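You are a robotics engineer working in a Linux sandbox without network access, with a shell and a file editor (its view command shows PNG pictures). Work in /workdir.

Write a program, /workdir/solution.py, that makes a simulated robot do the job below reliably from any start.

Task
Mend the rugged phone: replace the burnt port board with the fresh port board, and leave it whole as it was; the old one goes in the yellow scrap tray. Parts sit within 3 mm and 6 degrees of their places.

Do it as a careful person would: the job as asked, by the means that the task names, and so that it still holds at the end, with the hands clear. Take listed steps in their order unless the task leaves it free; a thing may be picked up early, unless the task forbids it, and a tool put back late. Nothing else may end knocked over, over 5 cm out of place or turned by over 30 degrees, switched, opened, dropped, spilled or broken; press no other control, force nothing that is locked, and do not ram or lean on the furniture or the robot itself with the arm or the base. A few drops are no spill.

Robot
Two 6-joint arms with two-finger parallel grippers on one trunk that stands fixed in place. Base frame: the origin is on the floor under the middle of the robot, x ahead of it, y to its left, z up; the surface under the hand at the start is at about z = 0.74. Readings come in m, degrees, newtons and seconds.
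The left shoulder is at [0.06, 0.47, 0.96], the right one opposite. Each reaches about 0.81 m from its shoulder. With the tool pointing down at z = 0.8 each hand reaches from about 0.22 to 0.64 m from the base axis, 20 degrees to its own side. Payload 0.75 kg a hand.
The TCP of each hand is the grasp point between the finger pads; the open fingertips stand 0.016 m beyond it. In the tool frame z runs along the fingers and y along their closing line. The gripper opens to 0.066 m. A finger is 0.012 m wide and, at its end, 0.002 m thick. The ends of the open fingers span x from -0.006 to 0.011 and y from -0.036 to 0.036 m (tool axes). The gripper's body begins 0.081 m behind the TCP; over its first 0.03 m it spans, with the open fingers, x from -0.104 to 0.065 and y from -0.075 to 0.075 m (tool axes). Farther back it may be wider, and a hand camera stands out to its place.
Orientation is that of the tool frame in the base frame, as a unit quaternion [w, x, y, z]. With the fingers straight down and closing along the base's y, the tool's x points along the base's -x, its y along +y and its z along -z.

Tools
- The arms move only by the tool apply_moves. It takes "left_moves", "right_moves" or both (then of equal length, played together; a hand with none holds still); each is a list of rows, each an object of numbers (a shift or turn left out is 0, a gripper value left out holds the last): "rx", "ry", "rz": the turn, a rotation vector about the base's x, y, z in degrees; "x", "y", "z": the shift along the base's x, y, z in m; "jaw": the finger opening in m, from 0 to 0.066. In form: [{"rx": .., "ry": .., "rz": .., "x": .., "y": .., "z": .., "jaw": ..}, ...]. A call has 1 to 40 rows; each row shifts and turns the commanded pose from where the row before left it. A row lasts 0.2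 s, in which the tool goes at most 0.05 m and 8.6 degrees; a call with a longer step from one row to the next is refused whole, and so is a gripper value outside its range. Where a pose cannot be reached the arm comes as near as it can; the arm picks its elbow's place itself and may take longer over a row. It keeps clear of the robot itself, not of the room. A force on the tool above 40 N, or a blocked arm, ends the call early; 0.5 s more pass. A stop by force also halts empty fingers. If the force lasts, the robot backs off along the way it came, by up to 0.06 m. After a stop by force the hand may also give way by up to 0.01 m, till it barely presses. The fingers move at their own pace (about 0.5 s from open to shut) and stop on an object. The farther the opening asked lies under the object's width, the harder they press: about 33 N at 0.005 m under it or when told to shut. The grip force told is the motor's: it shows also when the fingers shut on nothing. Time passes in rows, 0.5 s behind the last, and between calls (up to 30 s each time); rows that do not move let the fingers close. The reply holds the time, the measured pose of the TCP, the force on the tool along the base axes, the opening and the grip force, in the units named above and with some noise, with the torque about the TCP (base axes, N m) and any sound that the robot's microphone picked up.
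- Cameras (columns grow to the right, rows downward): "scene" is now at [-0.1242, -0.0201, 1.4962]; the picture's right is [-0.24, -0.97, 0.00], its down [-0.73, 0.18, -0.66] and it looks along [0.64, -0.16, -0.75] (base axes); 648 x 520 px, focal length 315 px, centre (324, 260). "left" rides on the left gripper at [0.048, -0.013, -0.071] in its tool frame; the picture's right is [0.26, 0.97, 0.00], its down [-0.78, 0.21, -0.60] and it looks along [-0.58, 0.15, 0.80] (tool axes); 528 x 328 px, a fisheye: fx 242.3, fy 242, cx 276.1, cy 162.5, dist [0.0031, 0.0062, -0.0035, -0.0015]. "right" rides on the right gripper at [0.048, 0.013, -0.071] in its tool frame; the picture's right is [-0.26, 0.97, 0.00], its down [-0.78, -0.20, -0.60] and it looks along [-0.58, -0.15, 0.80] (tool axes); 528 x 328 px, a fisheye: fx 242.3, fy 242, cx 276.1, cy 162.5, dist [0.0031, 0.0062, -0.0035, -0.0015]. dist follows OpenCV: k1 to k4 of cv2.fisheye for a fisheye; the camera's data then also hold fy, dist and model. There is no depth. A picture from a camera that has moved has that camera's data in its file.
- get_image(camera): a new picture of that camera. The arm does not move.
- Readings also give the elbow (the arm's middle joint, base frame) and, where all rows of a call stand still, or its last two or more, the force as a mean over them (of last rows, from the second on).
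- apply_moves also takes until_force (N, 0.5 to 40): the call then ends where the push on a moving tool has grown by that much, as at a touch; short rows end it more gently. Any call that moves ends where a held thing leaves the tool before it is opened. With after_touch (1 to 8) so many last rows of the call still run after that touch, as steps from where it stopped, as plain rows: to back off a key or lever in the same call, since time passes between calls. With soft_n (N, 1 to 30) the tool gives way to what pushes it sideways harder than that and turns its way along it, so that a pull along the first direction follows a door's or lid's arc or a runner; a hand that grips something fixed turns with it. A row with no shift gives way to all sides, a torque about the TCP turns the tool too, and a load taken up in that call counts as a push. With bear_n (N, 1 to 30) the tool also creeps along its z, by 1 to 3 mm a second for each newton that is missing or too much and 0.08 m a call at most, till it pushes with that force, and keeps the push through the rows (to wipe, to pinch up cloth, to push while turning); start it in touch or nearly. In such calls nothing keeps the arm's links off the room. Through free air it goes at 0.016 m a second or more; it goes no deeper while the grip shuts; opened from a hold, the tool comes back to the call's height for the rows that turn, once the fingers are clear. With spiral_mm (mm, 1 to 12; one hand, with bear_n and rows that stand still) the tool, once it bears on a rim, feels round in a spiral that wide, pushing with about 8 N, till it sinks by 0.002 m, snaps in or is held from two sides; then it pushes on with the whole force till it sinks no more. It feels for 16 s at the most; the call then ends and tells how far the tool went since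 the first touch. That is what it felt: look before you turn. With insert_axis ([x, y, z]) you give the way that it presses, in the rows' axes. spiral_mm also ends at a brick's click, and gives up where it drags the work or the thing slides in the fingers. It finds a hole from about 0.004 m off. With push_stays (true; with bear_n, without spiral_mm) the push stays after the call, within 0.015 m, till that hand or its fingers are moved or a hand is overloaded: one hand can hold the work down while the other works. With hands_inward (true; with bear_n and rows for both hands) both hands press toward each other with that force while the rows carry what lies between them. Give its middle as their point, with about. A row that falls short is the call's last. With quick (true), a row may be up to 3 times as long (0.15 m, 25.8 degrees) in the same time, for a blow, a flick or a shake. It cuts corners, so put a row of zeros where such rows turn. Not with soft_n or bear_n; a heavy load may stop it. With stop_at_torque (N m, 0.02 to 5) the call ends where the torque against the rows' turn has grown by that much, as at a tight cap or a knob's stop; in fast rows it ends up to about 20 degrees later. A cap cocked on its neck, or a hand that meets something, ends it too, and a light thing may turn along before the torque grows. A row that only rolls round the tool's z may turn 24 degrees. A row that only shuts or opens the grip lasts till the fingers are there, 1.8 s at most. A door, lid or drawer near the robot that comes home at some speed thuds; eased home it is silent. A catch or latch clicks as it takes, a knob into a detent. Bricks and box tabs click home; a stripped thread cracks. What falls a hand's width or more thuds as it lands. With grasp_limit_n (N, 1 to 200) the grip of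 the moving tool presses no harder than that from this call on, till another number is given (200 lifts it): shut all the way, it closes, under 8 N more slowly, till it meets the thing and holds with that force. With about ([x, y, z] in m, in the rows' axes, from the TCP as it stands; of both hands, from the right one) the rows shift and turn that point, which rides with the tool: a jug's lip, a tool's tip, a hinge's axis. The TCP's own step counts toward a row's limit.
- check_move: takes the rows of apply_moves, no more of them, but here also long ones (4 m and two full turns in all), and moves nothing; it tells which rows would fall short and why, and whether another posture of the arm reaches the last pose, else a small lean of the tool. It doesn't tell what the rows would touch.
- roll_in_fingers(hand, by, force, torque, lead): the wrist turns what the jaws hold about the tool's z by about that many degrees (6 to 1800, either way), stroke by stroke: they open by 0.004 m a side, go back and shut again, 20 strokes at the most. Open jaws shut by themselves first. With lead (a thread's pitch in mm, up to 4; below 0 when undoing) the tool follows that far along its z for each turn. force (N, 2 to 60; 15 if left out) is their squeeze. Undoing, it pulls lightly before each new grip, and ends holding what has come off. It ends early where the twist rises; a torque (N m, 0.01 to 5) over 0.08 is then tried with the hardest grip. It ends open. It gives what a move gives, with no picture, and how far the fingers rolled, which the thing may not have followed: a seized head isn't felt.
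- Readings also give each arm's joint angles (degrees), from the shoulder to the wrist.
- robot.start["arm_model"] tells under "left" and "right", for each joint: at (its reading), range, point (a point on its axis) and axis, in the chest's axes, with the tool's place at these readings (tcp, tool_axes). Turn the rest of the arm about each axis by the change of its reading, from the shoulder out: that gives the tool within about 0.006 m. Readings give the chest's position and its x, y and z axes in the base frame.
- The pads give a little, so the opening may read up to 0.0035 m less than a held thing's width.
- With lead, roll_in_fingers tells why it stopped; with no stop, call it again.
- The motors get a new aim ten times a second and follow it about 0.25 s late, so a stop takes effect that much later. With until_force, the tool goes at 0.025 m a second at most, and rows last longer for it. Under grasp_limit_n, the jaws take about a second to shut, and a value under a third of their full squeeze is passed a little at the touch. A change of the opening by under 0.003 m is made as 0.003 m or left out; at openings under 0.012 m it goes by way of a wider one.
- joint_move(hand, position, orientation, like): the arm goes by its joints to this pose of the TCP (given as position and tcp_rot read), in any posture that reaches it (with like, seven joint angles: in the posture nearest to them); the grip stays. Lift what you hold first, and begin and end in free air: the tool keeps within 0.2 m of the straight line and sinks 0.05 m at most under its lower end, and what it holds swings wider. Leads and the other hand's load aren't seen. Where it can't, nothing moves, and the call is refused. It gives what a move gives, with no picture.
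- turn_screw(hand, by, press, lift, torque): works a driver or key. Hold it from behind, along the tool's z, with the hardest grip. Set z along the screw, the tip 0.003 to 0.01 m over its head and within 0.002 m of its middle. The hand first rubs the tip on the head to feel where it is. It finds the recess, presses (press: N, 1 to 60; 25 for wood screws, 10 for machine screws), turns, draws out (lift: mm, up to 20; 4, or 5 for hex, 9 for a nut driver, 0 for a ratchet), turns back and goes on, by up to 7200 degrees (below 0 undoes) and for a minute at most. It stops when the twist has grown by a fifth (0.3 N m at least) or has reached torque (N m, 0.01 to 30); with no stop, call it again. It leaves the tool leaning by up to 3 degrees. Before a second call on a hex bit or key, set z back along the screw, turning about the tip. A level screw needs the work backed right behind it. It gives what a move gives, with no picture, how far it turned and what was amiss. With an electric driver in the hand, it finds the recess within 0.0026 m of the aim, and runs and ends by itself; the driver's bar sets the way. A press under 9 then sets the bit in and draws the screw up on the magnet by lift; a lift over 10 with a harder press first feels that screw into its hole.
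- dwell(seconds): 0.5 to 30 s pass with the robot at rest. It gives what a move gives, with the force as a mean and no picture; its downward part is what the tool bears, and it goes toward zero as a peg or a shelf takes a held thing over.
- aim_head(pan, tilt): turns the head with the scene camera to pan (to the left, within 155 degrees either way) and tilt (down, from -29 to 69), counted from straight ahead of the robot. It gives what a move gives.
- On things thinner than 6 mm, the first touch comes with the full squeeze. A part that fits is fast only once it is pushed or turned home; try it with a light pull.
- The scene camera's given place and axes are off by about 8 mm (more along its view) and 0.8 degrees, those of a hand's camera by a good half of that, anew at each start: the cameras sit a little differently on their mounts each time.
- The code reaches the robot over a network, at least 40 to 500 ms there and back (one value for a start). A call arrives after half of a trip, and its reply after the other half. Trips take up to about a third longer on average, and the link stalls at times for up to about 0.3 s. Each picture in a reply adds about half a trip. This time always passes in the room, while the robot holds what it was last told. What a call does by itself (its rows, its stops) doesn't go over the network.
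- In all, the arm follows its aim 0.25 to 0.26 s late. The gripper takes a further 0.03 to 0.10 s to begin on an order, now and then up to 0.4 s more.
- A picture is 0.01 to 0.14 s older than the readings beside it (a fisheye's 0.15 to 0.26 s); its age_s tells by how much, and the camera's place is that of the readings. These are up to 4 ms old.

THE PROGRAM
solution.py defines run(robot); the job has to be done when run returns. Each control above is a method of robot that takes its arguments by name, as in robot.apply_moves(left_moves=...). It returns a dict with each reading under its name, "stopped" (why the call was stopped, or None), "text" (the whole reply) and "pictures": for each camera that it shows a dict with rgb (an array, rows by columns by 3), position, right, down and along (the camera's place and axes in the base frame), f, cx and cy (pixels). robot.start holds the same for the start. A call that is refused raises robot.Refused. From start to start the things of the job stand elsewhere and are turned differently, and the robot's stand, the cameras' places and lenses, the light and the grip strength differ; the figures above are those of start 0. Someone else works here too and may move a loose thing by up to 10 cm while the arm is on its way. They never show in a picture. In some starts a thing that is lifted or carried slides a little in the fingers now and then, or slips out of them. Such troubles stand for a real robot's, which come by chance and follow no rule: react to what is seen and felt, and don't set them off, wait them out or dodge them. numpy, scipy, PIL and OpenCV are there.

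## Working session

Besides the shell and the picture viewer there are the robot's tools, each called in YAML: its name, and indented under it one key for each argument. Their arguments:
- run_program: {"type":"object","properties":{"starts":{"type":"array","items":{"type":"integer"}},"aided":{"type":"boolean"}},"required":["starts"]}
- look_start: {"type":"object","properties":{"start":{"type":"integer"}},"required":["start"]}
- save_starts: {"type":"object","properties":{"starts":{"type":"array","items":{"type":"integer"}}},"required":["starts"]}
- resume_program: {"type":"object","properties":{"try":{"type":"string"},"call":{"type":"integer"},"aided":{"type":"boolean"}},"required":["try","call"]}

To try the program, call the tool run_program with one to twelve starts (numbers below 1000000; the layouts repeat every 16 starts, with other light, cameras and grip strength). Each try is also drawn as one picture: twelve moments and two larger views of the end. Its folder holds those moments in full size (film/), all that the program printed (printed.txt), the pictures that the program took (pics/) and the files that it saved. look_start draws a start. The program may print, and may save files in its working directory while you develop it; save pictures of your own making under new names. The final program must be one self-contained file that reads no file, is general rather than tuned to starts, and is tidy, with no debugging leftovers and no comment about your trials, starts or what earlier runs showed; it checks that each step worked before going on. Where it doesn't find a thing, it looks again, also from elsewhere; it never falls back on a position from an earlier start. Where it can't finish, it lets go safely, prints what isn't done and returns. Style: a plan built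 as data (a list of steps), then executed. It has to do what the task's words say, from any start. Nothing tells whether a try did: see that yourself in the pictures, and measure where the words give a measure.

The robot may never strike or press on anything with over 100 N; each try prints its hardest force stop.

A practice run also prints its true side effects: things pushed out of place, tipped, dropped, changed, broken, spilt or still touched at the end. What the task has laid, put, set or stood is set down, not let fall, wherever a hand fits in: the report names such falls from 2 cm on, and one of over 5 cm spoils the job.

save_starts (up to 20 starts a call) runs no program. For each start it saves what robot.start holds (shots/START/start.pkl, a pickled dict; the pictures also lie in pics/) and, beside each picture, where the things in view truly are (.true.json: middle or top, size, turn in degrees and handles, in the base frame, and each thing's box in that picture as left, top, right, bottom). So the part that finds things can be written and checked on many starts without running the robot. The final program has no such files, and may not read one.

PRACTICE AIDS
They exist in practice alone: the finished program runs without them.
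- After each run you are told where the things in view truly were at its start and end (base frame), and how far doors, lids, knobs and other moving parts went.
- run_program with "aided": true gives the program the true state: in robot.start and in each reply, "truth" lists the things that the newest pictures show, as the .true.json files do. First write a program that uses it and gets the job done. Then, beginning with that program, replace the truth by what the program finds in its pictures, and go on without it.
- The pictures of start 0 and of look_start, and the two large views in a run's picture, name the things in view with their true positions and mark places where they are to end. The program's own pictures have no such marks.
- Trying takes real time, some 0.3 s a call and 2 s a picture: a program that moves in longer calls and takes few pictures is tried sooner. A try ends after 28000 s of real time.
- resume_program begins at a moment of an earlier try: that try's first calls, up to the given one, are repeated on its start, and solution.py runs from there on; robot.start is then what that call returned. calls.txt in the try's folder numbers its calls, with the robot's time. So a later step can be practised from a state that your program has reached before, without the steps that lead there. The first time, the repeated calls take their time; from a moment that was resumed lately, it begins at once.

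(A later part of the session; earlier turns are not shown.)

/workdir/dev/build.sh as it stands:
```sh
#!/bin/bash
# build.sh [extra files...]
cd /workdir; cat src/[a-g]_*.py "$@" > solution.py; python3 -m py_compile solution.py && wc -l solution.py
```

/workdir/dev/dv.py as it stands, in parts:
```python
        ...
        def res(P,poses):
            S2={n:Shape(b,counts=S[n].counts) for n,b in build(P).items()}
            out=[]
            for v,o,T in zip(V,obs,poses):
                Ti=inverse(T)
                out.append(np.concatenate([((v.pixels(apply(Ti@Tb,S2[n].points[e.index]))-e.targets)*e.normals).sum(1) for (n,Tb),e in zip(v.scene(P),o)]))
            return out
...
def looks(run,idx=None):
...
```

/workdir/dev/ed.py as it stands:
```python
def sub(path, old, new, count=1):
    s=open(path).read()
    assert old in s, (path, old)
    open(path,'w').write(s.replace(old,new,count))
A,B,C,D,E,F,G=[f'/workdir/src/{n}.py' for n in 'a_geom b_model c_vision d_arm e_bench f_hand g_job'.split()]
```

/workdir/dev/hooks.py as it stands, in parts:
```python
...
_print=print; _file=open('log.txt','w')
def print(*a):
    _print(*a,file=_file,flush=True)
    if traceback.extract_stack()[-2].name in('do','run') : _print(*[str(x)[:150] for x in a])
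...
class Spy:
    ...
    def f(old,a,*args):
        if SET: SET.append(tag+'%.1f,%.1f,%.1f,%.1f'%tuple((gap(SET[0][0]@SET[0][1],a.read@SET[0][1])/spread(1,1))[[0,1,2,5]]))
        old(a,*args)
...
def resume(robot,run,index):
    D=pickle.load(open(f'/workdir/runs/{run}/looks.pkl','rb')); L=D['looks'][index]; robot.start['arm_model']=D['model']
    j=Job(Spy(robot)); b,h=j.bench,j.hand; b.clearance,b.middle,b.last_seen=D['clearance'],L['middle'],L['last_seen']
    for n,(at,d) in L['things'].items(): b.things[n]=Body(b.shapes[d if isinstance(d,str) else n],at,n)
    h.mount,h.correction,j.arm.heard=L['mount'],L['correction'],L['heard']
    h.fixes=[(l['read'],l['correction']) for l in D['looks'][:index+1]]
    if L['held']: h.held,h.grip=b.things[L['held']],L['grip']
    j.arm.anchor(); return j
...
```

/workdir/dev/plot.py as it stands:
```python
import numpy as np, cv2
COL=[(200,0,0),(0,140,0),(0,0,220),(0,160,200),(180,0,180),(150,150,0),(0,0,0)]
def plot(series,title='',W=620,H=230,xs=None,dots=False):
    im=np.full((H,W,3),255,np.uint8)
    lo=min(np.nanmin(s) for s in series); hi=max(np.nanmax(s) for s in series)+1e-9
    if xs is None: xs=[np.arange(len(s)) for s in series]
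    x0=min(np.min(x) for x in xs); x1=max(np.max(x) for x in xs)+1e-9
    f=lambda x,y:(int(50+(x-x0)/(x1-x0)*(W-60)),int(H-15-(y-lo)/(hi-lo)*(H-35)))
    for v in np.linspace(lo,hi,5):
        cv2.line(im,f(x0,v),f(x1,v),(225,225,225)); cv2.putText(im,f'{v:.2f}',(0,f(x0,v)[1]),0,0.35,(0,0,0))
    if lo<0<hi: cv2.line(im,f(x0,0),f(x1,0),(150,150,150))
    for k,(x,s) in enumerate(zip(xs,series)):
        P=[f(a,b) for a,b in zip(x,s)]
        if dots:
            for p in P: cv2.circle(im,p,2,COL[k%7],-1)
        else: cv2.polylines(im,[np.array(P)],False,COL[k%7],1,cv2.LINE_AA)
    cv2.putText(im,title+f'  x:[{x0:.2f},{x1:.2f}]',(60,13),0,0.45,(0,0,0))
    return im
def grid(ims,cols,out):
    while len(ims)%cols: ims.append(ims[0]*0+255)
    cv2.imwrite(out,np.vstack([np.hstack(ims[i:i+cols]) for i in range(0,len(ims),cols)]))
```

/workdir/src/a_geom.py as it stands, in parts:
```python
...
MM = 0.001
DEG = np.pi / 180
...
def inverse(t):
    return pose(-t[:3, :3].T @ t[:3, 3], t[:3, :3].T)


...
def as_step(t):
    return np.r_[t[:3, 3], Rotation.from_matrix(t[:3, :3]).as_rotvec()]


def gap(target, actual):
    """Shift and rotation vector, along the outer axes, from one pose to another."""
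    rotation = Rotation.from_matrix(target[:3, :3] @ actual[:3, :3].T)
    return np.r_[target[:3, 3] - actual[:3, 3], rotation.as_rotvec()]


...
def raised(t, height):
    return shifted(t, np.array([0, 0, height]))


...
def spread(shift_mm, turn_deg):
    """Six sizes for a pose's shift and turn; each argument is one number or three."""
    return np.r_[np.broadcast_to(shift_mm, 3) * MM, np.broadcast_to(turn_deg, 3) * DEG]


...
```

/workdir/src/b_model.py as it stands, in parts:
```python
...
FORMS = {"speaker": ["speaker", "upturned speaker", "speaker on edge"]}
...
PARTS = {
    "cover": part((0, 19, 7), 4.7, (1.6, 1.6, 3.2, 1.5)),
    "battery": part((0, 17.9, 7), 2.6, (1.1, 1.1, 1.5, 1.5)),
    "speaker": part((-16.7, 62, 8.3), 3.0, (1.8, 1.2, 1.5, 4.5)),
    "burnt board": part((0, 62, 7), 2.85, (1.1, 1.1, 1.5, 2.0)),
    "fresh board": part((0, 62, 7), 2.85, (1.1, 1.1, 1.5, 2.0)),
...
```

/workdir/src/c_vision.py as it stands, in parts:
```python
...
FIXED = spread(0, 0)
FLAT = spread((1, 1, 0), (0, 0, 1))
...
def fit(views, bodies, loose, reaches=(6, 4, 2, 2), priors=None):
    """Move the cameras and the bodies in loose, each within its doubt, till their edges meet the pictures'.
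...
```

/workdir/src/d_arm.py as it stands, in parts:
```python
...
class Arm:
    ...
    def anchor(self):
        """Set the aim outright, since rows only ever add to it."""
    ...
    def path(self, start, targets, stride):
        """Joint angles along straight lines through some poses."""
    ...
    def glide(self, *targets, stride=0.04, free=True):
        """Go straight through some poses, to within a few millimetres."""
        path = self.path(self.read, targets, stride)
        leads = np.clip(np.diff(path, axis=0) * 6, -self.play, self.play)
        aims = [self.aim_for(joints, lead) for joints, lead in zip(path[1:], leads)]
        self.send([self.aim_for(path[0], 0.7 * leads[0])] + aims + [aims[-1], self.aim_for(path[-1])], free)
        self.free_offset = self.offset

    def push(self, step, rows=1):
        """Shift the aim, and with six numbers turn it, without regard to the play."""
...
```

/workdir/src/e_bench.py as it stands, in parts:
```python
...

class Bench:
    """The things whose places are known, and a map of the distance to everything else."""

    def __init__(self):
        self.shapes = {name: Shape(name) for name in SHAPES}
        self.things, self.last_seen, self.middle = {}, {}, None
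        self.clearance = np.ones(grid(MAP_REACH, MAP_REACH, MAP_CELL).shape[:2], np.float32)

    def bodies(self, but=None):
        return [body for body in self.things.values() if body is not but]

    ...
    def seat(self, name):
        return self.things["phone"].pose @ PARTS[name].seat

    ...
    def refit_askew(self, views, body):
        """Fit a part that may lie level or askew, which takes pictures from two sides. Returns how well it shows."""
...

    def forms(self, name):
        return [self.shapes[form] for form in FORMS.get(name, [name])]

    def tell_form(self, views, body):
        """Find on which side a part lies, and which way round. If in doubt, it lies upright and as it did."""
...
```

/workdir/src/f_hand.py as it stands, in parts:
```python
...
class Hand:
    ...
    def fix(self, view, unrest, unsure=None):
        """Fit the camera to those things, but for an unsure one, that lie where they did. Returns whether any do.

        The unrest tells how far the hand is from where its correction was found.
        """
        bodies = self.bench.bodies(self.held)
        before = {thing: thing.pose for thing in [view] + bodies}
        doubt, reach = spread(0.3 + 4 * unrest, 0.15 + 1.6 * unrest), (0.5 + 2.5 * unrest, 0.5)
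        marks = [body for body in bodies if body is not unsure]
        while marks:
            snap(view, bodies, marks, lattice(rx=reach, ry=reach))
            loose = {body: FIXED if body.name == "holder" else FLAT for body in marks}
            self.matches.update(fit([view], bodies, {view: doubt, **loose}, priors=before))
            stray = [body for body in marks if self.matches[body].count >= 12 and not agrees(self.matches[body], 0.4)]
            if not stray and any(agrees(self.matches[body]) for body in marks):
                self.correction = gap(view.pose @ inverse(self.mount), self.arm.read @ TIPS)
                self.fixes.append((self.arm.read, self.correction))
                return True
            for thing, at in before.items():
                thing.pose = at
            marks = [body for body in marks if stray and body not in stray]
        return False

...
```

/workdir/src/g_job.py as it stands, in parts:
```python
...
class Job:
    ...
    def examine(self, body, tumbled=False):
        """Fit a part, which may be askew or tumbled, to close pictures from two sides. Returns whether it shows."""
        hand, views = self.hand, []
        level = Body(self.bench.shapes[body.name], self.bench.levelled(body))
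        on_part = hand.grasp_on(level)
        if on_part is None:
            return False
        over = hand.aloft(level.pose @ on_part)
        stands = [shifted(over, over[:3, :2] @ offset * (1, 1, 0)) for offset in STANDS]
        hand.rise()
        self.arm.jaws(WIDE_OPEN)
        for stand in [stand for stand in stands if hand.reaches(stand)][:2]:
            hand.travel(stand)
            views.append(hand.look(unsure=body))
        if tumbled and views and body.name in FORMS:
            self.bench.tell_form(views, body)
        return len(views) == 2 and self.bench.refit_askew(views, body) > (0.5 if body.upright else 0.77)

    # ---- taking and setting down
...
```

View /workdir/pics/s1.png

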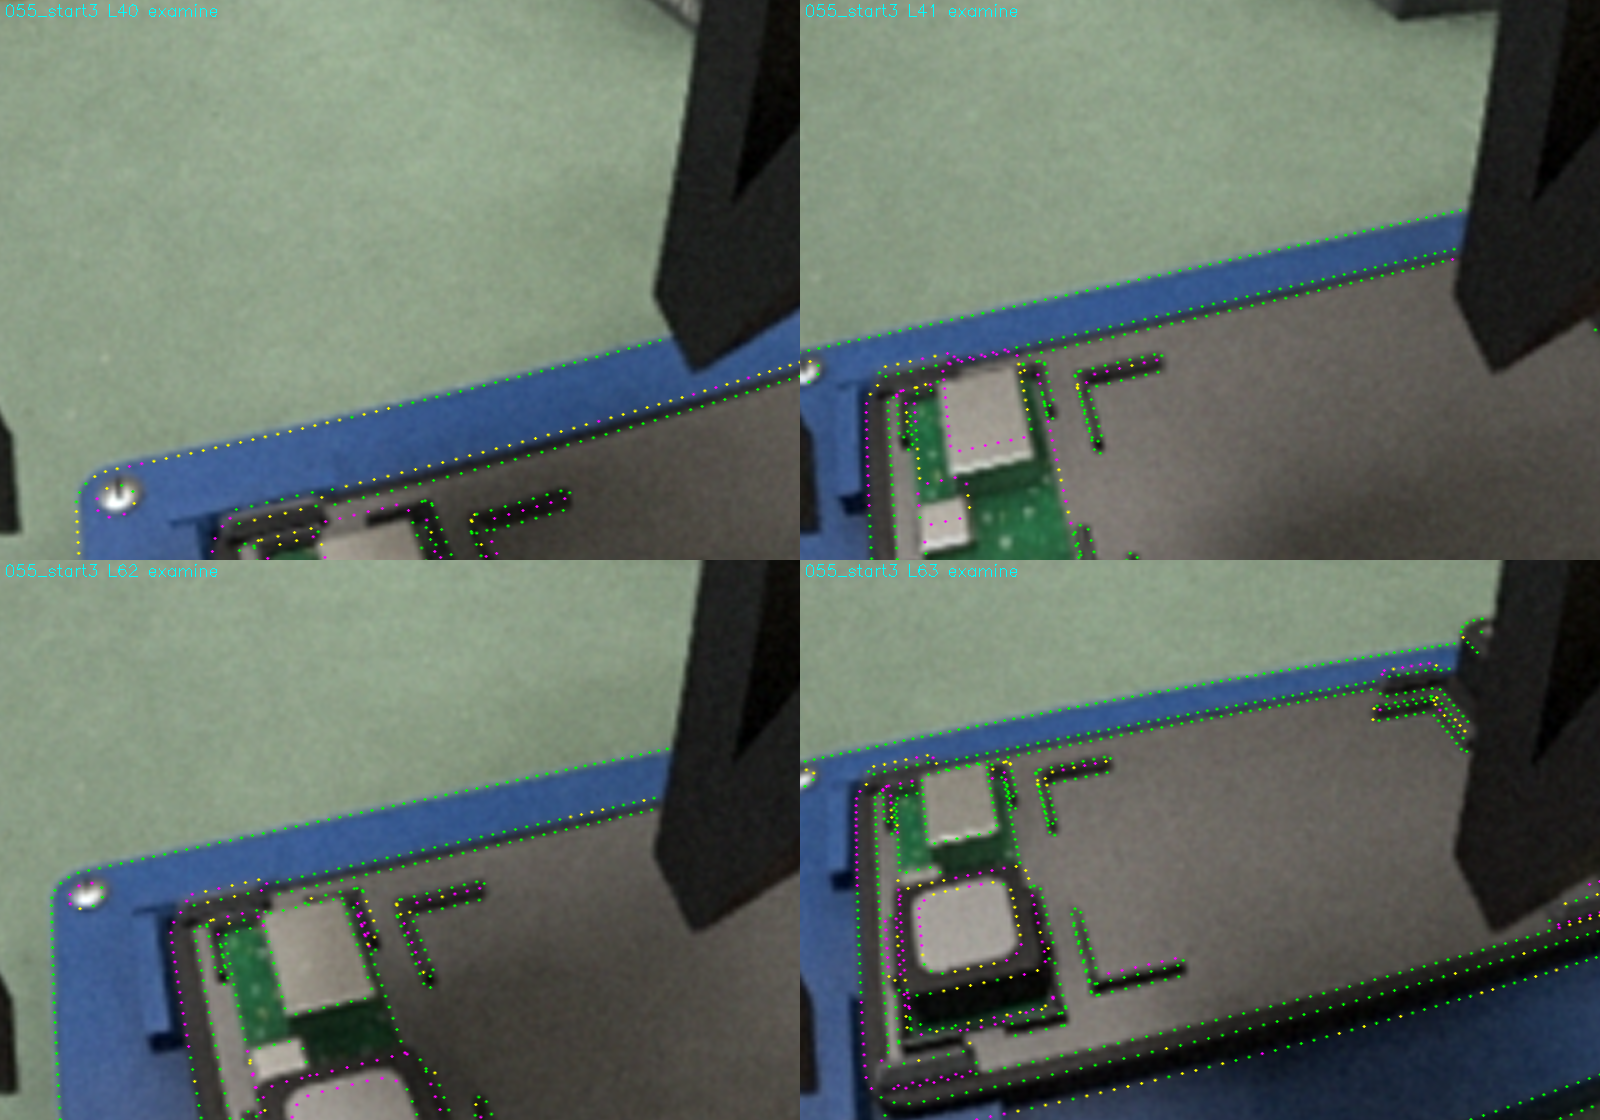

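```bash
cd /workdir && cat > dev/t_seat.py <<'E'
import sys; sys.path.insert(0,'dev')
from dv import *
from multiprocessing import Pool
def exam(run):
    V=looks(run); out=[]; log=open(f'runs/{run}/log.txt').read(); last=-1
    rel=np.array([(as_step(inverse(v.L['things']['holder'][0])@v.L['things']['phone'][0])/spread(1,1))[[0,1,5]] for v in V[14:]])
    for u,v in zip(V,V[1:]):
        if u.L['tag']==v.L['tag']=='examine' and last!=u.i:
            last=v.i
            if V[u.i-1].L['tag']!='put_in': continue
            name=V[u.i-1].L['held']; b=v.bench; body=b.things[name]; res=[]
            for joint in (0,1):
                body.pose=b.seat(name)
                if joint:
                    others=b.bodies(body)
                    fit([u,v],b.bodies(),{u:spread(1,0.4),v:spread(1,0.4),**{o:FIXED if o.name=='holder' else FLAT for o in others}},(3,2,2))
                s=b.refit_askew([u,v],body); res.append(np.r_[as_step(inverse(b.seat(name))@body.pose)/PARTS[name].leeway,s])
            out.append((run,v.i,name,res))
    return out,(run,rel.std(0).round(2) if len(rel) else None)
if __name__=='__main__':
    runs=sorted(f[5:-10] for p in sys.argv[1:] for f in glob.glob(f'runs/{p}*/looks.pkl'))
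    with Pool(2) as P: R=P.map(exam,runs)
    print([(r[1][0][-2:],*r[1][1]) for r in R if r[1][1] is not None and r[1][1][0]>0.6],np.median([r[1][1] for r in R if r[1][1] is not None],0))
    R=sum([r[0] for r in R],[])
    for n in PARTS:
        A=np.array([r[3] for r in R if r[2]==n])
        if not len(A): continue
        ok=abs(A[:,:,:6]).max((1,2))<1.5
        print(n,len(A),'rms/leeway'); print(np.sqrt((A[ok]**2).mean(0)).round(2))
        for r in R:
            if r[2]==n and abs(np.array(r[3])[:,:6]).max()>0.7: print('   ',r[0],r[1],r[3][0].round(1),r[3][1].round(1))
E
time python3 dev/t_seat.py 046 047 048 049 055 2>&1 | sed 's/np.float64//g' | cut -c1-400
```

```text
[('56', (0.64), (0.43), (0.51)), ('t3', (1.39), (0.48), (0.56))] [0.325 0.4   0.23 ]
cover 19 rms/leeway
[[0.16 0.16 0.43 0.02 0.1  0.13 0.99]
 [0.15 0.14 0.43 0.02 0.08 0.12 0.99]]
battery 20 rms/leeway
[[0.25 0.22 0.03 0.   0.   0.11 0.84]
 [0.21 0.2  0.03 0.   0.   0.11 0.85]]
speaker 22 rms/leeway
[[0.39 0.22 0.17 0.07 0.05 0.1  0.7 ]
 [0.36 0.19 0.14 0.09 0.06 0.11 0.71]]
    048_start10 111 [ 0.9  0.3 -0.1  0.   0.   0.1  0.4] [ 0.9  0.1 -0.1  0.   0.   0.3  0.4]
    048_start12 127 [ 0.3  1.3  1.5  2.  -0.   0.   0.8] [ 0.4  1.3  1.4  2.1 -0.   0.   0.8]
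    048_start13 123 [ 0.7 -0.2 -0.1  0.   0.   0.2  0.7] [ 0.7 -0.1 -0.1  0.   0.   0.1  0.7]
    049_start53 65 [-0.5 -0.   0.7 -0.3 -0.3  0.   0.7] [-0.3  0.1  0.6 -0.4 -0.3 -0.   0.8]
    055_start3 63 [ 1.  -0.3 -0.1 -0.  -0.   0.2  0.8] [ 0.8 -0.1 -0.1 -0.  -0.   0.2  0.8]
fresh board 23 rms/leeway
[[0.32 0.2  0.15 0.04 0.04 0.17 0.84]
 [0.21 0.19 0.03 0.   0.   0.17 0.85]]
    055_start3 41 [0.8 0.2 0.7 0.2 0.2 0.2 0.7] [-0.1  0.2  0.  -0.  -0.   0.1  0.9]
    055_start3 52 [ 0.8  0.1  0.  -0.  -0.  -0.2  0.8] [-0.1  0.1  0.  -0.  -0.  -0.2  0.8]
real	3m21.985s
user	6m15.880s
sys	0m5.165s
```

```bash
cd /workdir && cat > /tmp/e.py <<'E'
exec(open('/workdir/dev/ed.py').read())
sub(E,'''    def forms(self, name):''','''    def align(self, views, unsure):
        """Fit the cameras of some pictures to one and the same layout of the things, but for an unsure one."""
        loose = {**dict.fromkeys(views, spread(1, 0.4)), **leeways(self.bodies(unsure))}
        fit(views, self.bodies(), loose, (3, 2, 2))

    def forms(self, name):''')
sub(E,'''class Bench:''','''def leeways(bodies):
    """How far each body may have shifted between two looks."""
    return {body: FIXED if body.name == "holder" else FLAT for body in bodies}


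class Bench:''')
sub(F,'''            loose = {body: FIXED if body.name == "holder" else FLAT for body in marks}
            self.matches.update(fit([view], bodies, {view: doubt, **loose}, priors=before))
''','''            self.matches.update(fit([view], bodies, {view: doubt, **leeways(marks)}, priors=before))
''')
sub(G,'''        if tumbled and views and body.name in FORMS:
            self.bench.tell_form(views, body)
        return len(views) == 2 and self.bench.refit_askew(views, body) > (0.5 if body.upright else 0.77)
''','''        if len(views) < 2:
            return False
        self.bench.align(views, body)
        if tumbled and body.name in FORMS:
            self.bench.tell_form(views, body)
        return self.bench.refit_askew(views, body) > (0.5 if body.upright else 0.77)
''')
E
python3 /tmp/e.py; sed -n 36,52p runs/054_start3/calls.txt | tr '\n' ';'; cat > dev/res.py <<'E'


def main(robot):
    j=resume(robot.r,'054_start3',8); a=j.arm; D=pickle.load(open('/workdir/runs/054_start3/looks.pkl','rb')); gripped=D['looks'][8]['read']
    def tell(tag):
        j.robot.get_image(camera='right')
        _print(tag,(gap(a.read,gripped)/spread(1,1)).round(1),a.twist,j.robot.force,[(t['centre'],t['yaw'],t['tilt']) for t in j.robot.truth if t['name']=='rugged phone'])
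    tell('start'); rise=a.read[2,3]-gripped[2,3]
    a.glide(raised(gripped, rise), raised(gripped, -5 * MM), stride=0.002, free=False); tell('down')
    for t in (-1,-1,-1,1,1,1):
        a.push(np.array([0,0,0,0,0,t*DEG]),rows=2); tell(t)
E
dev/build.sh dev/hooks.py dev/res.py
```

```text
36 56.3 s apply_moves;37 56.5 s get_image;38 58.4 s apply_moves;39 59.7 s apply_moves;40 61.0 s apply_moves;41 62.2 s apply_moves;42 63.5 s apply_moves;43 64.7 s apply_moves;44 66.0 s apply_moves;45 67.3 s apply_moves;46 68.5 s apply_moves;47 69.4 s joint_move;48 71.9 s apply_moves;49 72.8 s joint_move;50 74.3 s apply_moves;51 75.5 s apply_moves;52 76.8 s apply_moves;1702 solution.py
```

resume_program:
  try: "054_start3"
  call: 46
  aided: true

```text
start 3: the program ran to its end; ended at 82 s after 16 calls; force stops 0; side effects: rugged cover is still touched; picture: runs/056_start3/film.png
truly, at the start (base frame, m): fresh port board middle [0.418, -0.067, 0.756], turned 163.0 degrees; orange back cover middle [0.55, -0.166, 0.768], turned 180.0 degrees; yellow scrap tray top [0.4, -0.255, 0.744], turned -180.0 degrees; board rest middle [0.418, -0.067, 0.746], turned 163.0 degrees; yellow scrap tray middle [0.4, -0.255, 0.752], turned -180.0 degrees; rugged phone middle [0.55, -0.185, 0.759], turned 180.0 degrees; leaflet middle [0.571, -0.526, 0.873], turned -172.0 degrees
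truly, at the end (base frame, m): fresh port board middle [0.418, -0.067, 0.756], turned 163.0 degrees; orange back cover middle [0.55, -0.165, 0.77], turned 180.0 degrees; yellow scrap tray top [0.4, -0.255, 0.744], turned -180.0 degrees; rugged phone middle [0.55, -0.185, 0.761], turned 180.0 degrees; board rest middle [0.418, -0.067, 0.746], turned 163.0 degrees; yellow scrap tray middle [0.4, -0.255, 0.752], turned -180.0 degrees; yellow plug middle [0.872, -0.183, 0.745], turned -180.0 degrees; leaflet middle [0.571, -0.526, 0.873], turned -172.0 degrees; yellow lead middle [0.9, -0.092, 0.743]; yellow plug middle [0.928, -0.183, 0.745], turned 180.0 degrees; blue plug middle [0.972, -0.179, 0.744], turned -180.0 degrees
start [-0.5 -0.4  1.8 -0.   0.3  1.5] -0.09 [-1.6, -0.1, -2.1] [([0.55, -0.185, 0.761], -180.0, 2)]
down [-0.3 -0.2  1.5 -0.2 -0.1  0.8] 0.28 [-5.4, -3.2, 4.6] [([0.55, -0.185, 0.761], 180.0, 2)]
-1 [-0.3 -0.1  1.5 -0.2 -0.   0.7] 0.66 [-9.4, -7.6, 3.9] [([0.55, -0.185, 0.761], 180.0, 2)]
-1 [-0.1 -0.3  1.5 -0.2 -0.  -0. ] 0.8 [-9.7, -6.8, 3.1] [([0.55, -0.185, 0.761], 180.0, 2)]
-1 [ 0.2 -0.2  1.5 -0.3 -0.1 -0.7] 0.97 [-10.5, -8.2, 3.6] [([0.55, -0.185, 0.761], 180.0, 2)]
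1 [ 0.2 -0.1  1.4 -0.3 -0.  -0.7] 0.76 [-11.4, -7.5, 4.9] [([0.55, -0.185, 0.761], 180.0, 2)]
1 [ 0.2 -0.1  1.5 -0.3 -0.  -0.7] 0.31 [-1.2, -0.7, 5.2] [([0.55, -0.185, 0.761], 180.0, 2)]
1 [ 0.3 -0.1  1.3 -0.3 -0.1 -0.5] -0.13 [3.8, 3.2, 6.5] [([0.55, -0.185, 0.761], 180.0, 2)]
```

```bash
cd /workdir && cat > dev/res.py <<'E'


def main(robot):
    j=resume(robot.r,'054_start3',8); a=j.arm; D=pickle.load(open('/workdir/runs/054_start3/looks.pkl','rb')); gripped=D['looks'][8]['read']
    def tell(tag):
        j.robot.get_image(camera='right')
        _print(tag,(gap(a.read,gripped)/spread(1,1)).round(1),a.twist,j.robot.force,[(t['centre'],t['yaw'],t['tilt']) for t in j.robot.truth if t['name']=='rugged phone'])
    tell('start'); rise=a.read[2,3]-gripped[2,3]
    a.glide(raised(gripped, rise), raised(gripped, -5 * MM), stride=0.002, free=False); tell('down')
    for t in [(0,0,-5),(0,0,-5),(0,5,0),(0,5,0),(0,-15,0),(0,-5,0),(0,10,0),(5,0,0),(-10,0,0)]:
        a.push(np.array(t)*MM,rows=2); tell(t)
E
dev/build.sh dev/hooks.py dev/res.py
```

```text
1702 solution.py
```

resume_program:
  try: "054_start3"
  call: 46
  aided: true

```text
start 3: the program ran to its end; ended at 86 s after 22 calls; force stops 0; side effects: rugged cover is still touched; picture: runs/057_start3/film.png
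truly, at the start (base frame, m): fresh port board middle [0.418, -0.067, 0.756], turned 163.0 degrees; orange back cover middle [0.55, -0.166, 0.768], turned 180.0 degrees; yellow scrap tray top [0.4, -0.255, 0.744], turned -180.0 degrees; board rest middle [0.418, -0.067, 0.746], turned 163.0 degrees; yellow scrap tray middle [0.4, -0.255, 0.752], turned -180.0 degrees; rugged phone middle [0.55, -0.185, 0.759], turned 180.0 degrees; leaflet middle [0.571, -0.526, 0.873], turned -172.0 degrees
truly, at the end (base frame, m): fresh port board middle [0.418, -0.067, 0.756], turned 163.0 degrees; orange back cover middle [0.55, -0.165, 0.768], turned 180.0 degrees; yellow scrap tray top [0.4, -0.255, 0.744], turned -180.0 degrees; rugged phone middle [0.55, -0.185, 0.759], turned 180.0 degrees; board rest middle [0.418, -0.067, 0.746], turned 163.0 degrees; yellow scrap tray middle [0.4, -0.255, 0.752], turned -180.0 degrees; yellow plug middle [0.872, -0.183, 0.745], turned -180.0 degrees; leaflet middle [0.571, -0.526, 0.873], turned -172.0 degrees; yellow lead middle [0.9, -0.092, 0.743]; yellow plug middle [0.928, -0.183, 0.745], turned 180.0 degrees; blue plug middle [0.972, -0.179, 0.744], turned -180.0 degrees
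start [-0.5 -0.4  1.8 -0.   0.3  1.5] -0.09 [-1.6, -0.1, -2.1] [([0.55, -0.185, 0.761], -180.0, 2)]
down [-0.3 -0.2  1.5 -0.2 -0.1  0.8] 0.28 [-5.4, -3.2, 4.6] [([0.55, -0.185, 0.761], 180.0, 2)]
(0, 0, -5) [-0.3 -0.1  1.5 -0.2 -0.1  0.8] 0.31 [-8.0, -6.0, 8.5] [([0.55, -0.185, 0.761], 180.0, 2)]
(0, 0, -5) [ 0.7 -0.3 -0.3  0.  -0.2  0.7] 0.14 [-4.5, -2.6, 11.0] [([0.55, -0.185, 0.759], 180.0, 0)]
(0, 5, 0) [ 1.2  0.2 -0.3 -0.2  0.1  0.5] 0.28 [-18.3, -13.1, 13.9] [([0.55, -0.185, 0.759], 180.0, 0)]
(0, 5, 0) [ 1.8  0.4 -0.6 -0.6  0.6  0.2] 0.3 [-21.2, -15.4, 15.8] [([0.55, -0.185, 0.759], 180.0, 0)]
(0, -15, 0) [ 1.2  0.1 -0.6  0.3 -0.8  0.4] -0.11 [4.2, 4.4, 11.3] [([0.55, -0.185, 0.759], -180.0, 0)]
(0, -5, 0) [ 0.8 -0.  -0.7  0.7 -1.4  0.5] -0.11 [6.7, 5.5, 11.3] [([0.55, -0.185, 0.759], -180.0, 0)]
(0, 10, 0) [ 1.3  0.3 -0.8  0.3 -0.7  0.3] 0.2 [-13.4, -8.8, 10.2] [([0.55, -0.185, 0.759], 180.0, 0)]
(5, 0, 0) [ 1.8  0.3 -1.2 -0.1  0.2  0.1] 0.04 [-19.9, -11.6, 14.6] [([0.55, -0.185, 0.759], 180.0, 0)]
(-10, 0, 0) [ 1.2  0.2 -1.   0.5 -1.3  0.2] 0.1 [6.4, 3.2, 11.5] [([0.55, -0.185, 0.759], 180.0, 0)]
```

```bash
cd /workdir && cat > /tmp/e.py <<'E'
exec(open('/workdir/dev/ed.py').read())
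sub(G,'''stride=0.002, free=False)
            arm.anchor()
''','''stride=0.002, free=False)
            for _ in range(3):
                if arm.read[2, 3] > gripped[2, 3] + 0.4 * MM:
                    arm.push(np.array([0, 0, -5 * MM]), rows=2)
            arm.anchor()
''')
E
python3 /tmp/e.py; dev/build.sh dev/hooks.py dev/drops.py; cat dev/dr.py
```

```text
1731 solution.py
import sys,glob,re
for f in sorted(glob.glob(f'runs/{sys.argv[1]}*/log.txt')):
    out=[]; last=None
    for l in open(f).read().splitlines():
        m=re.search(r'FOUND (.*?) \[(.*?)\] (.*)',l)
        if m and 'NOTF' not in l:
            t=re.search(r'(\d\.\d+)\], (\S+), (\S+)\)',m[3]); v=[float(x) for x in m[2].split()]
            out.append(f"{m[1][:3]}(z{v[2]-740:.0f},t{(v[3]**2+v[4]**2)**.5:.0f}/{t and t[3]})")
        elif re.search(r'STOP|thud|CRASH|NOTF',l) or re.match(r'[a-zA-Z]',l) and 'slipped' not in l:
            l=re.sub(r'\s+',' ',l); l=l.split(': ')[-1][:60] if 'NOTF' not in l else l
            if l!=last: out.append('<'+l+'>')
            last=l
    print(f[5:16],*out[1:])
```

run_program:
  starts: [3,13,6,9]
  aided: true

```text
start 3: the program ran to its end; ended at 720 s after 497 calls; force stops 0; side effects: none; picture: runs/058_start3/film.png
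truly, at the start (base frame, m): fresh port board middle [0.418, -0.067, 0.756], turned 163.0 degrees; orange back cover middle [0.55, -0.166, 0.768], turned 180.0 degrees; yellow scrap tray top [0.4, -0.255, 0.744], turned -180.0 degrees; board rest middle [0.418, -0.067, 0.746], turned 163.0 degrees; yellow scrap tray middle [0.4, -0.255, 0.752], turned -180.0 degrees; rugged phone middle [0.55, -0.185, 0.759], turned 180.0 degrees; leaflet middle [0.571, -0.526, 0.873], turned -172.0 degrees
truly, at the end (base frame, m): fresh port board middle [0.391, -0.328, 0.744], turned 180.0 degrees; speaker module middle [0.424, -0.391, 0.744], turned 179.0 degrees; large battery middle [0.524, -0.334, 0.745], turned 105.0 degrees; orange back cover middle [0.422, -0.157, 0.751], turned 89.0 degrees; burnt port board middle [0.398, -0.256, 0.748], turned 179.0 degrees; yellow scrap tray top [0.4, -0.255, 0.744], turned 180.0 degrees; yellow scrap tray middle [0.4, -0.255, 0.752], turned 180.0 degrees; board rest middle [0.418, -0.067, 0.746], turned 163.0 degrees; rugged phone middle [0.55, -0.185, 0.759], turned -180.0 degrees; leaflet middle [0.571, -0.526, 0.873], turned -172.0 degrees
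take the cover off: the cover slipped out of the fingers
take the battery out: the battery slipped out of the fingers
take the speaker out: the speaker slipped out of the fingers
put the burnt board in the tray: the burnt board slipped out of the fingers
put the fresh board in: the fresh board slipped out of the fingers
put the fresh board in: a pose is out of reach
put the fresh board in: a pose is out of reach
put the fresh board in: a pose is out of reach
put the fresh board in: a pose is out of reach
Not done: put the fresh board in; put the speaker back; put the battery back; press the cover home; draw the hand away.

start 13: the program ran to its end; ended at 403 s after 264 calls; force stops 0; side effects: none; picture: runs/058_start13/film.png
truly, at the start (base frame, m): fresh port board middle [0.333, -0.074, 0.756], turned 155.0 degrees; orange back cover middle [0.5, -0.166, 0.768], turned 180.0 degrees; yellow scrap tray top [0.35, -0.255, 0.744], turned -180.0 degrees; board rest middle [0.333, -0.074, 0.746], turned 155.0 degrees; leaflet middle [0.501, -0.518, 0.873], turned 178.0 degrees; yellow scrap tray middle [0.35, -0.255, 0.752], turned -180.0 degrees; rugged phone middle [0.5, -0.185, 0.759], turned 180.0 degrees
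truly, at the end (base frame, m): fresh port board middle [0.434, -0.134, 0.747], turned -97.0 degrees; speaker module middle [0.412, -0.111, 0.744], turned 176.0 degrees; large battery middle [0.375, -0.165, 0.745], turned 91.0 degrees; orange back cover middle [0.611, -0.288, 0.751], turned -179.0 degrees; burnt port board middle [0.349, -0.256, 0.748], turned 180.0 degrees; yellow scrap tray top [0.35, -0.255, 0.744], turned 180.0 degrees; yellow scrap tray middle [0.35, -0.255, 0.752], turned 180.0 degrees; board rest middle [0.333, -0.074, 0.746], turned 155.0 degrees; rugged phone middle [0.5, -0.185, 0.759], turned 180.0 degrees; leaflet middle [0.501, -0.518, 0.873], turned 178.0 degrees
take the cover off: the cover slipped out of the fingers
put the burnt board in the tray: the burnt board slipped out of the fingers
put the fresh board in: the fresh board slipped out of the fingers
Traceback (most recent call last):
  File "solution.py", line 1724, in _find
    try: body=old(j,name)
              ~~~^^^^^^^^
  File "solution.py",
DEV CRASH ))
                                                                ~^^^^^^^^^^^^^^^^^
  File "solution.py", line 1727, in _find
    if 'found' in str(t): raise SystemError('stop')
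                          ^^^^^^^^^^^^^^^^^^^^^^^^^
SystemError: stop

start 6: the program ran to its end; ended at 894 s after 538 calls; force stops 0; side effects: none; picture: runs/058_start6/film.png
truly, at the start (base frame, m): fresh port board middle [0.357, -0.029, 0.756], turned -152.0 degrees; orange back cover middle [0.5, -0.116, 0.768], turned -180.0 degrees; yellow scrap tray top [0.35, -0.205, 0.744], turned -180.0 degrees; board rest middle [0.357, -0.029, 0.746], turned -152.0 degrees; yellow scrap tray middle [0.35, -0.205, 0.752], turned -180.0 degrees; rugged phone middle [0.5, -0.135, 0.759], turned -180.0 degrees; leaflet middle [0.492, -0.446, 0.873], turned -180.0 degrees
truly, at the end (base frame, m): fresh port board middle [0.397, -0.278, 0.744], turned -180.0 degrees; speaker module middle [0.422, -0.066, 0.744], turned 180.0 degrees; large battery middle [0.375, -0.115, 0.745], turned 89.0 degrees; orange back cover middle [0.5, -0.289, 0.751], turned 90.0 degrees; burnt port board middle [0.484, -0.072, 0.761], turned -173.0 degrees; yellow scrap tray top [0.35, -0.205, 0.744], turned -180.0 degrees; yellow scrap tray middle [0.35, -0.205, 0.752], turned -180.0 degrees; board rest middle [0.357, -0.029, 0.746], turned -152.0 degrees; rugged phone middle [0.5, -0.135, 0.759], turned 180.0 degrees; leaflet middle [0.492, -0.446, 0.873], turned -180.0 degrees
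take the cover off: the cover slipped out of the fingers
take the battery out: the battery slipped out of the fingers
take the speaker out: the speaker slipped out of the fingers
put the burnt board in the tray: the burnt board slipped out of the fingers
put the fresh board in: the fresh board isn't where it was
put the fresh board in: the fresh board slipped out of the fingers
put the fresh board in: something holds the hand back
put the fresh board in: something holds the hand back
put the fresh board in: something holds the hand back
Not done: put the fresh board in; put the speaker back; put the battery back; press the cover home; draw the hand away.

start 9: the program ran to its end; ended at 845 s after 620 calls; force stops 0; side effects: none; picture: runs/058_start9/film.png
truly, at the start (base frame, m): fresh port board middle [0.345, -0.08, 0.756], turned 170.0 degrees; orange back cover middle [0.5, -0.116, 0.768], turned 180.0 degrees; yellow scrap tray top [0.35, -0.205, 0.744], turned -180.0 degrees; board rest middle [0.345, -0.08, 0.746], turned 170.0 degrees; rugged phone middle [0.5, -0.135, 0.759], turned 180.0 degrees; leaflet middle [0.543, -0.436, 0.873], turned 162.0 degrees; yellow scrap tray middle [0.35, -0.205, 0.752], turned -180.0 degrees
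truly, at the end (base frame, m): fresh port board middle [0.5, -0.073, 0.761], turned 180.0 degrees; orange back cover middle [0.5, -0.116, 0.768], turned -180.0 degrees; burnt port board middle [0.351, -0.206, 0.748], turned 177.0 degrees; yellow scrap tray top [0.35, -0.205, 0.744], turned -180.0 degrees; board rest middle [0.345, -0.08, 0.746], turned 170.0 degrees; yellow scrap tray middle [0.35, -0.205, 0.752], turned -180.0 degrees; rugged phone middle [0.5, -0.135, 0.759], turned -180.0 degrees; leaflet middle [0.543, -0.436, 0.873], turned 162.0 degrees
take the cover off: the cover slipped out of the fingers
take the battery out: the battery slipped out of the fingers
take the speaker out: the speaker slipped out of the fingers
put the burnt board in the tray: the burnt board slipped out of the fingers
put the fresh board in: the fresh board slipped out of the fingers
put the speaker back: the speaker slipped out of the fingers
put the battery back: the battery slipped out of the fingers
press the cover home: the cover slipped out of the fingers
The phone is mended, and the burnt board lies in the tray.
```

```bash
cd /workdir && grep -v "refit \|settle" runs/058_start6/log.txt | sed -n '/== put the burnt/,/== put the fresh/p' | cut -c1-190 | tail -42
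```

```text
== put the burnt board in the tray (t=342, call 210)
  346 #213 L61 pick_up tips [13.3 59.8 46.6] dc [-0.1  0.6 -0.6 -0.2 -0.3  0. ] hold:0.98/183 phon:0.79/934 burn:0.84/92 cove:0.90/242
  349 #215 L62 pick_up tips [13.1 60.4 20.1] dc [ 0.1  0.  -0.3 -0.1  0.1 -0. ] hold:1.00/99 phon:0.76/874 burn:0.70/96 cove:1.00/183
  349 #216 L63 pick_up tips [13.1 60.5 20.2] dc [ 0.   0.1  0.1  0.  -0.   0. ] hold:1.00/99 phon:0.77/872 burn:0.72/99 cove:0.99/183
  352 #218 L64 pick_up tips [12.8 61.  13.5] dc [-0.1  0.1 -0.  -0.1  0.1  0. ] hold:0.99/88 phon:0.78/850 burn:0.71/96 cove:0.99/143
  362 #225 L65 hold tips [12.5 59.9 11.8] dc [ 0.2 -0.1  0.1 -0.1 -0.  -0. ] hold:0.99/78 phon:0.77/827 burn:0.70/76 cove:0.99/113
  364 #227 L66 pick_up tips [12.  60.4 24.2] dc [-0.1 -0.1 -0.1  0.1 -0.  -0. ] burn:0.98/378 hold:0.98/111 phon:0.78/817 cove:0.99/189
         held [12.6 -1.8  4.8] at [-0.6 62.2 19.5  0.   0.2 -0.3] w 0.0109 [([0.499, -0.073, 0.774], 179.0, 1)]
      DROP burnt board at [-32.  36.  35.  -0.  -0.  -1.] w 0.0
      lose burnt board
put the burnt board in the tray: the burnt board slipped out of the fingers
  378 #236 L67 find tips [-124.7   36.8  110.2] dc [-0.7  0.7  0.2  0.5 -0.1  0. ] hold:0.99/319 phon:0.73/1021 tray:0.89/184 boar:1.00/99 fres:0.62/117 cove:0.94/79 batt:0.94/206 spea:0.67/
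      locate burnt board [503.8 -63.9 762.7   1.5  -2.    6.9]
  385 #239 L68 examine tips [-3.1 58.9 45.7] dc [ 0.3 -0.   0.  -0.1  0.1  0.1] hold:0.96/200 phon:0.79/920 cove:0.82/259
  388 #241 L69 examine tips [-41.8  39.9  44.7] dc [ 0.3 -0.6  0.1 -0.1  0.1 -0.1] hold:0.91/342 phon:0.79/693 tray:0.61/49 cove:0.82/318 batt:0.96/23 spea:0.68/57
         refit_askew burnt board 0.34/0 [-16.8  62.9  14.9   0.9   0.7   6.8] [([0.484, -0.072, 0.761], -174.0, 180)]
  396 #244 L70 find tips [-78.1 -41.4 109.9] dc [-1.2  2.1  0.6  0.2  0.3 -0.1] hold:0.97/418 phon:0.71/938 tray:0.99/72 boar:1.00/47 cove:0.99/337 batt:0.74/170 spea:0.65/85
      locate False False
  404 #247 L71 find tips [-90.1 102.  104.9] dc [ 0.6 -2.3 -0.4 -0.1 -0.6  0.3] hold:0.97/353 phon:0.67/1055 tray:0.93/87 boar:0.99/117 fres:0.96/134 cove:0.84/356 batt:0.90/189 spea:0.88/92
      locate burnt board [378.8 -20.2 755.2   0.3  -3.4  28.2]
  412 #250 L72 examine tips [-131.8  107.8   47.4] dc [ 1.3 -0.4 -1.2 -0.6 -0.4 -0.3] hold:0.97/298 phon:0.66/599 tray:1.00/47 boar:1.00/99 fres:0.73/15 cove:0.98/184 batt:0.91/172 spea:0.88
  415 #252 L73 examine tips [-152.2   76.5   49.6] dc [ 0.2  0.  -0.2 -0.1 -0.  -0.2] hold:0.98/284 phon:0.51/505 tray:0.75/87 boar:1.00/125 fres:0.83/24 cove:0.86/328 batt:0.95/189 spea:0.9
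         refit_askew burnt board 0.73/0 [-144.1  105.     1.8   -0.4    0.4   28.3] [([0.484, -0.072, 0.761], -174.0, 180)]
      FOUND burnt board [378.  -20.6 751.8  -0.4   0.4  28.2] [([0.484, -0.072, 0.761], -174.0, 180)]
  422 #255 L74 pick_up tips [-133.5  105.2   45.3] dc [-0.4  0.1  0.2  0.2  0.1  0.2] hold:0.98/200 phon:0.66/504 tray:1.00/49 boar:1.00/100 fres:0.89/125 cove:0.99/180 batt:0.91/173 spea:0.
  425 #257 L75 pick_up tips [-134.4  107.3   15.7] dc [ 0.1 -0.   0.2  0.  -0.1  0. ] hold:1.00/173 phon:0.61/375 tray:1.00/26 boar:0.99/81 fres:0.79/120 cove:0.96/55 batt:0.89/170 spea:0.96
  425 #258 L76 pick_up tips [-135.1  106.7   15.8] dc [ 0.   0.1  0.1  0.  -0.   0. ] hold:1.00/172 phon:0.61/374 tray:1.00/26 boar:0.99/81 fres:0.81/120 cove:0.96/54 batt:0.86/170 spea:0.98
  428 #260 L77 pick_up tips [-136.4  106.8    6.5] dc [-0.1  0.1 -0.2 -0.1  0.   0.1] hold:0.99/149 phon:0.60/320 tray:0.89/19 boar:0.96/79 fres:0.70/117 cove:1.00/34 batt:0.84/180 spea:1.00
  437 #267 L78 hold tips [-134.8  107.6    6.6] dc [-0.  -0.2  0.  -0.   0.  -0. ] hold:1.00/150 phon:0.64/373 tray:1.00/16 boar:1.00/76 fres:0.75/89 cove:1.00/31 batt:0.85/171 spea:0.95/42 
  440 #269 L79 pick_up tips [-133.3  109.9   21.1] dc [ 0.2 -0.  -0.1 -0.  -0.  -0.1] burn:0.98/349 hold:1.00/178 phon:0.66/441 tray:0.96/25 boar:1.00/76 fres:0.00/14 cove:0.82/83 batt:0.89/
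         held [14.  -1.7  4.9] at [-146.4  104.5   16.3   -0.2    0.3   29.5] w 0.0109 
  447 #272 L80 scrap tips [-137.8  -72.2   43. ] dc [ 0.1  0.   1.2 -0.4  0.4 -0.3] burn:0.91/349 hold:0.97/249 phon:0.56/96 tray:0.85/85 boar:1.00/58 fres:0.18/17 cove:0.97/73 batt:0.88/170
         SLID [14.2 -1.8  6.9] at [-151.9  -70.3   35.8   -0.1   -1.3   -0.7] w 0.0109 [([0.484, -0.072, 0.761], -174.0, 180)]
  450 #274 L81 lower tips [-138.3  -74.     5.1] dc [ 0.2 -0.1  0.1  0.1 -0.  -0.1] burn:0.89/349 hold:0.86/187 phon:0.71/139 tray:0.84/76 boar:1.00/35 cove:0.97/86 batt:0.85/158 spea:0.83/9
         held [14.2 -1.8  6.9] at [-152.6  -72.1   -1.7   -0.5    0.4   -0.5] w 0.0109 [([0.484, -0.072, 0.761], -174.0, 180)]
  452 #276 L82 lower tips [-136.7  -72.2    0.3] dc [ 0.1 -0.2 -0.  -0.1 -0.  -0. ] burn:0.90/349 hold:0.91/171 phon:0.72/144 tray:0.75/75 boar:1.00/31 cove:0.99/77 batt:0.85/144 spea:0.82/9
         held [14.2 -1.8  6.9] at [-150.9  -70.3   -6.6    0.    -0.1   -0.4] w 0.0109 [([0.484, -0.072, 0.761], -174.0, 180)]
         RELEASE burnt board [ 0.    0.   -0.62  0.01 -0.07  0.  ]
  457 #279 L83 set_down tips [-136.2  -71.7   48.3] dc [-0.6  0.5 -0.2  0.1  0.2  0.1] hold:0.97/231 phon:0.78/138 tray:0.89/95 boar:1.00/61 fres:0.45/29 cove:0.98/101 batt:0.88/169 spea:0.8
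  457 #280 L84 scrap tips [-136.6  -71.3   48.2] dc [-0.3  0.  -0.1  0.   0.1 -0. ] hold:0.95/231 phon:0.81/134 tray:0.86/96 boar:1.00/60 fres:0.46/26 cove:0.98/102 batt:0.87/170 spea:0.81/9
== put the fresh board in (t=457, call 280)
```

```bash
cd /workdir && grep -v "refit \|settle" runs/058_start3/log.txt | sed -n '/== put the fresh/,$p' | cut -c1-150 | grep -v "pick_up" | tail -48 | head -34
```

```text
         RELEASE fresh board [ 0.    0.   -0.11 -0.09 -0.07 -0.  ]
  561 #382 L120 set_down tips [-148.9 -141.4   48. ] dc [-0.   1.1  0.5  0.1  0.1  0. ] hold:0.98/88 tray:0.64/99 cove:0.99/168 batt:0.99/151 spea:0.0
  582 #398 L125 hold tips [-151.1 -141.5   -5.2] dc [ 0.1 -0.   0.1  0.  -0.  -0. ] tray:0.21/33 batt:0.98/99 spea:0.00/87 burn:0.88/112 fres:0.90/91
         held [14.3 -1.8  4.8] at [-163.7 -138.9    5.8    0.3   -0.4   -2. ] w 0.0109 [([0.39, -0.327, 0.76], 180.0, 0)]
put the fresh board in: a pose is out of reach
  591 #404 L127 lay_aside tips [-149.  -143.2   38.3] dc [-0.   0.8 -0.1  0.1  0.  -0.1] fres:0.98/371 hold:0.94/66 phon:0.74/47 tray:0.28/97 cove:0.9
         held [14.3 -1.8  4.8] at [-163.3 -141.2   33.6    0.1    0.1   -1. ] w 0.0109 [([0.39, -0.328, 0.788], -180.0, 0)]
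  594 #406 L128 lower tips [-149.  -145.7    1. ] dc [-0.  -0.8 -0.2 -0.1 -0.   0.1] fres:0.98/371 tray:0.28/39 batt:0.98/94 spea:0.00/70 burn:0.87/11
         held [14.3 -1.8  4.8] at [-163.2 -143.7   -3.9   -0.3   -0.1   -0.9] w 0.0109 [([0.39, -0.33, 0.75], -180.0, 0)]
  596 #408 L129 lower tips [-149.5 -143.1   -5.3] dc [ 0.  -0.1 -0.1 -0.  -0.  -0. ] fres:0.98/371 tray:0.21/33 batt:1.00/99 spea:0.00/86 burn:0.88/11
         held [14.3 -1.8  4.8] at [-163.8 -141.   -10.1    0.1   -0.1   -1.4] w 0.0109 [([0.389, -0.327, 0.744], 180.0, 0)]
         RELEASE fresh board [ 0.    0.   -0.05  0.11 -0.06  0.  ]
  600 #411 L130 set_down tips [-150.9 -137.9   50.2] dc [-0.1  1.1  0.3  0.1  0.1 -0. ] hold:0.96/104 phon:0.52/29 tray:0.59/105 cove:0.99/175 batt:0.
  617 #425 L135 hold tips [-153.7 -139.2   -6.4] dc [ 0.  0.  0. -0. -0.  0.] tray:0.16/31 batt:0.99/97 spea:0.00/79 burn:0.90/112 fres:0.91/88
         held [13.  -1.9  3.6] at [-166.3 -136.2    3.1    0.1    0.1   -3.5] w 0.0109 [([0.389, -0.327, 0.757], 179.0, 0)]
  627 #430 L137 put_in tips [ 6.7 63.7 41.1] dc [-1.1  2.3  0.4  0.7  0.5  1.5] fres:0.99/366 hold:0.98/154 phon:0.85/786 batt:0.98/133
         held [13.  -1.9  3.6] at [-6.4 64.6 37.5  0.7  0.4  4.4] w 0.0109 [([0.543, -0.121, 0.792], -176.0, 1)]
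put the fresh board in: a pose is out of reach
  633 #433 L138 lay_aside tips [-143.1 -148.3   39.4] dc [ 1.  -1.6 -0.6 -0.7 -0.4 -1.5] fres:0.99/366 hold:0.97/88 phon:0.79/91 tray:0.35/98 cove:1.0
         held [13.  -1.9  3.6] at [-156.  -146.1   35.7   -0.6   -0.4   -2. ] w 0.0109 [([0.394, -0.331, 0.789], 178.0, 1)]
  636 #435 L139 lower tips [-145.3 -145.    -0.1] dc [ 0.2 -0.9  0.  -0.  -0.1 -0. ] fres:0.99/366 tray:0.29/38 batt:0.98/95 spea:0.00/77 burn:0.87/11
         held [13.  -1.9  3.6] at [-158.2 -143.    -3.8    0.    -0.3   -0.3] w 0.0109 [([0.392, -0.328, 0.75], 180.0, 0)]
  639 #437 L140 lower tips [-147.1 -145.8   -6.3] dc [ 0.  -0.  -0.1 -0.  -0.   0. ] fres:0.99/366 tray:0.16/31 batt:0.98/95 spea:0.00/77 burn:0.89/11
         held [13.  -1.9  3.6] at [-160.  -143.9  -10.    -0.1   -0.1   -0.5] w 0.0109 [([0.39, -0.328, 0.744], 180.0, 0)]
         RELEASE fresh board [ 0.    0.    0.04 -0.07 -0.06 -0.  ]
  643 #440 L141 set_down tips [-147.3 -144.3   46.4] dc [-0.1  0.9  0.3  0.   0.1 -0.1] hold:0.96/69 tray:0.62/98 cove:0.99/147 batt:0.98/143 spea:0.0
  662 #455 L146 hold tips [-145.8 -147.    -5.1] dc [ 0.   0.1 -0.   0.   0.   0. ] tray:0.16/31 batt:0.98/92 spea:0.00/70 burn:0.88/112 fres:0.90/92
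         held [14.8 -1.8  4.9] at [-161.5 -145.     3.9    0.     0.2   -0.5] w 0.0109 [([0.389, -0.33, 0.758], 180.0, 0)]
  670 #460 L148 lay_aside tips [-146.5 -142.4   39.4] dc [-0.3  0.7  0.  -0.   0.1 -0. ] fres:0.99/356 hold:0.97/59 phon:0.66/35 tray:0.46/97 cove:0.9
         held [14.8 -1.8  4.9] at [-161.3 -140.6   34.5   -0.1    0.1   -0.2] w 0.0109 [([0.389, -0.325, 0.788], -180.0, 0)]
  673 #462 L149 lower tips [-148.2 -146.4    1.8] dc [-0.  -0.9 -0.2 -0.1  0.  -0. ] fres:1.00/356 tray:0.28/39 batt:0.98/95 spea:0.00/70 burn:0.88/11
         held [14.8 -1.8  4.9] at [-163.  -144.5   -3.1   -0.1    0.4   -0.6] w 0.0109 [([0.389, -0.329, 0.751], 180.0, 0)]
  676 #464 L150 lower tips [-145.9 -143.6   -4.9] dc [ 0.2  0.1  0.2 -0.  -0.1  0. ] fres:1.00/356 tray:0.21/33 batt:0.98/97 spea:0.00/82 burn:0.87/11
         held [14.8 -1.8  4.9] at [-160.7 -141.6   -9.9    0.1   -0.2   -0.6] w 0.0109 [([0.39, -0.327, 0.744], 180.0, 0)]
```

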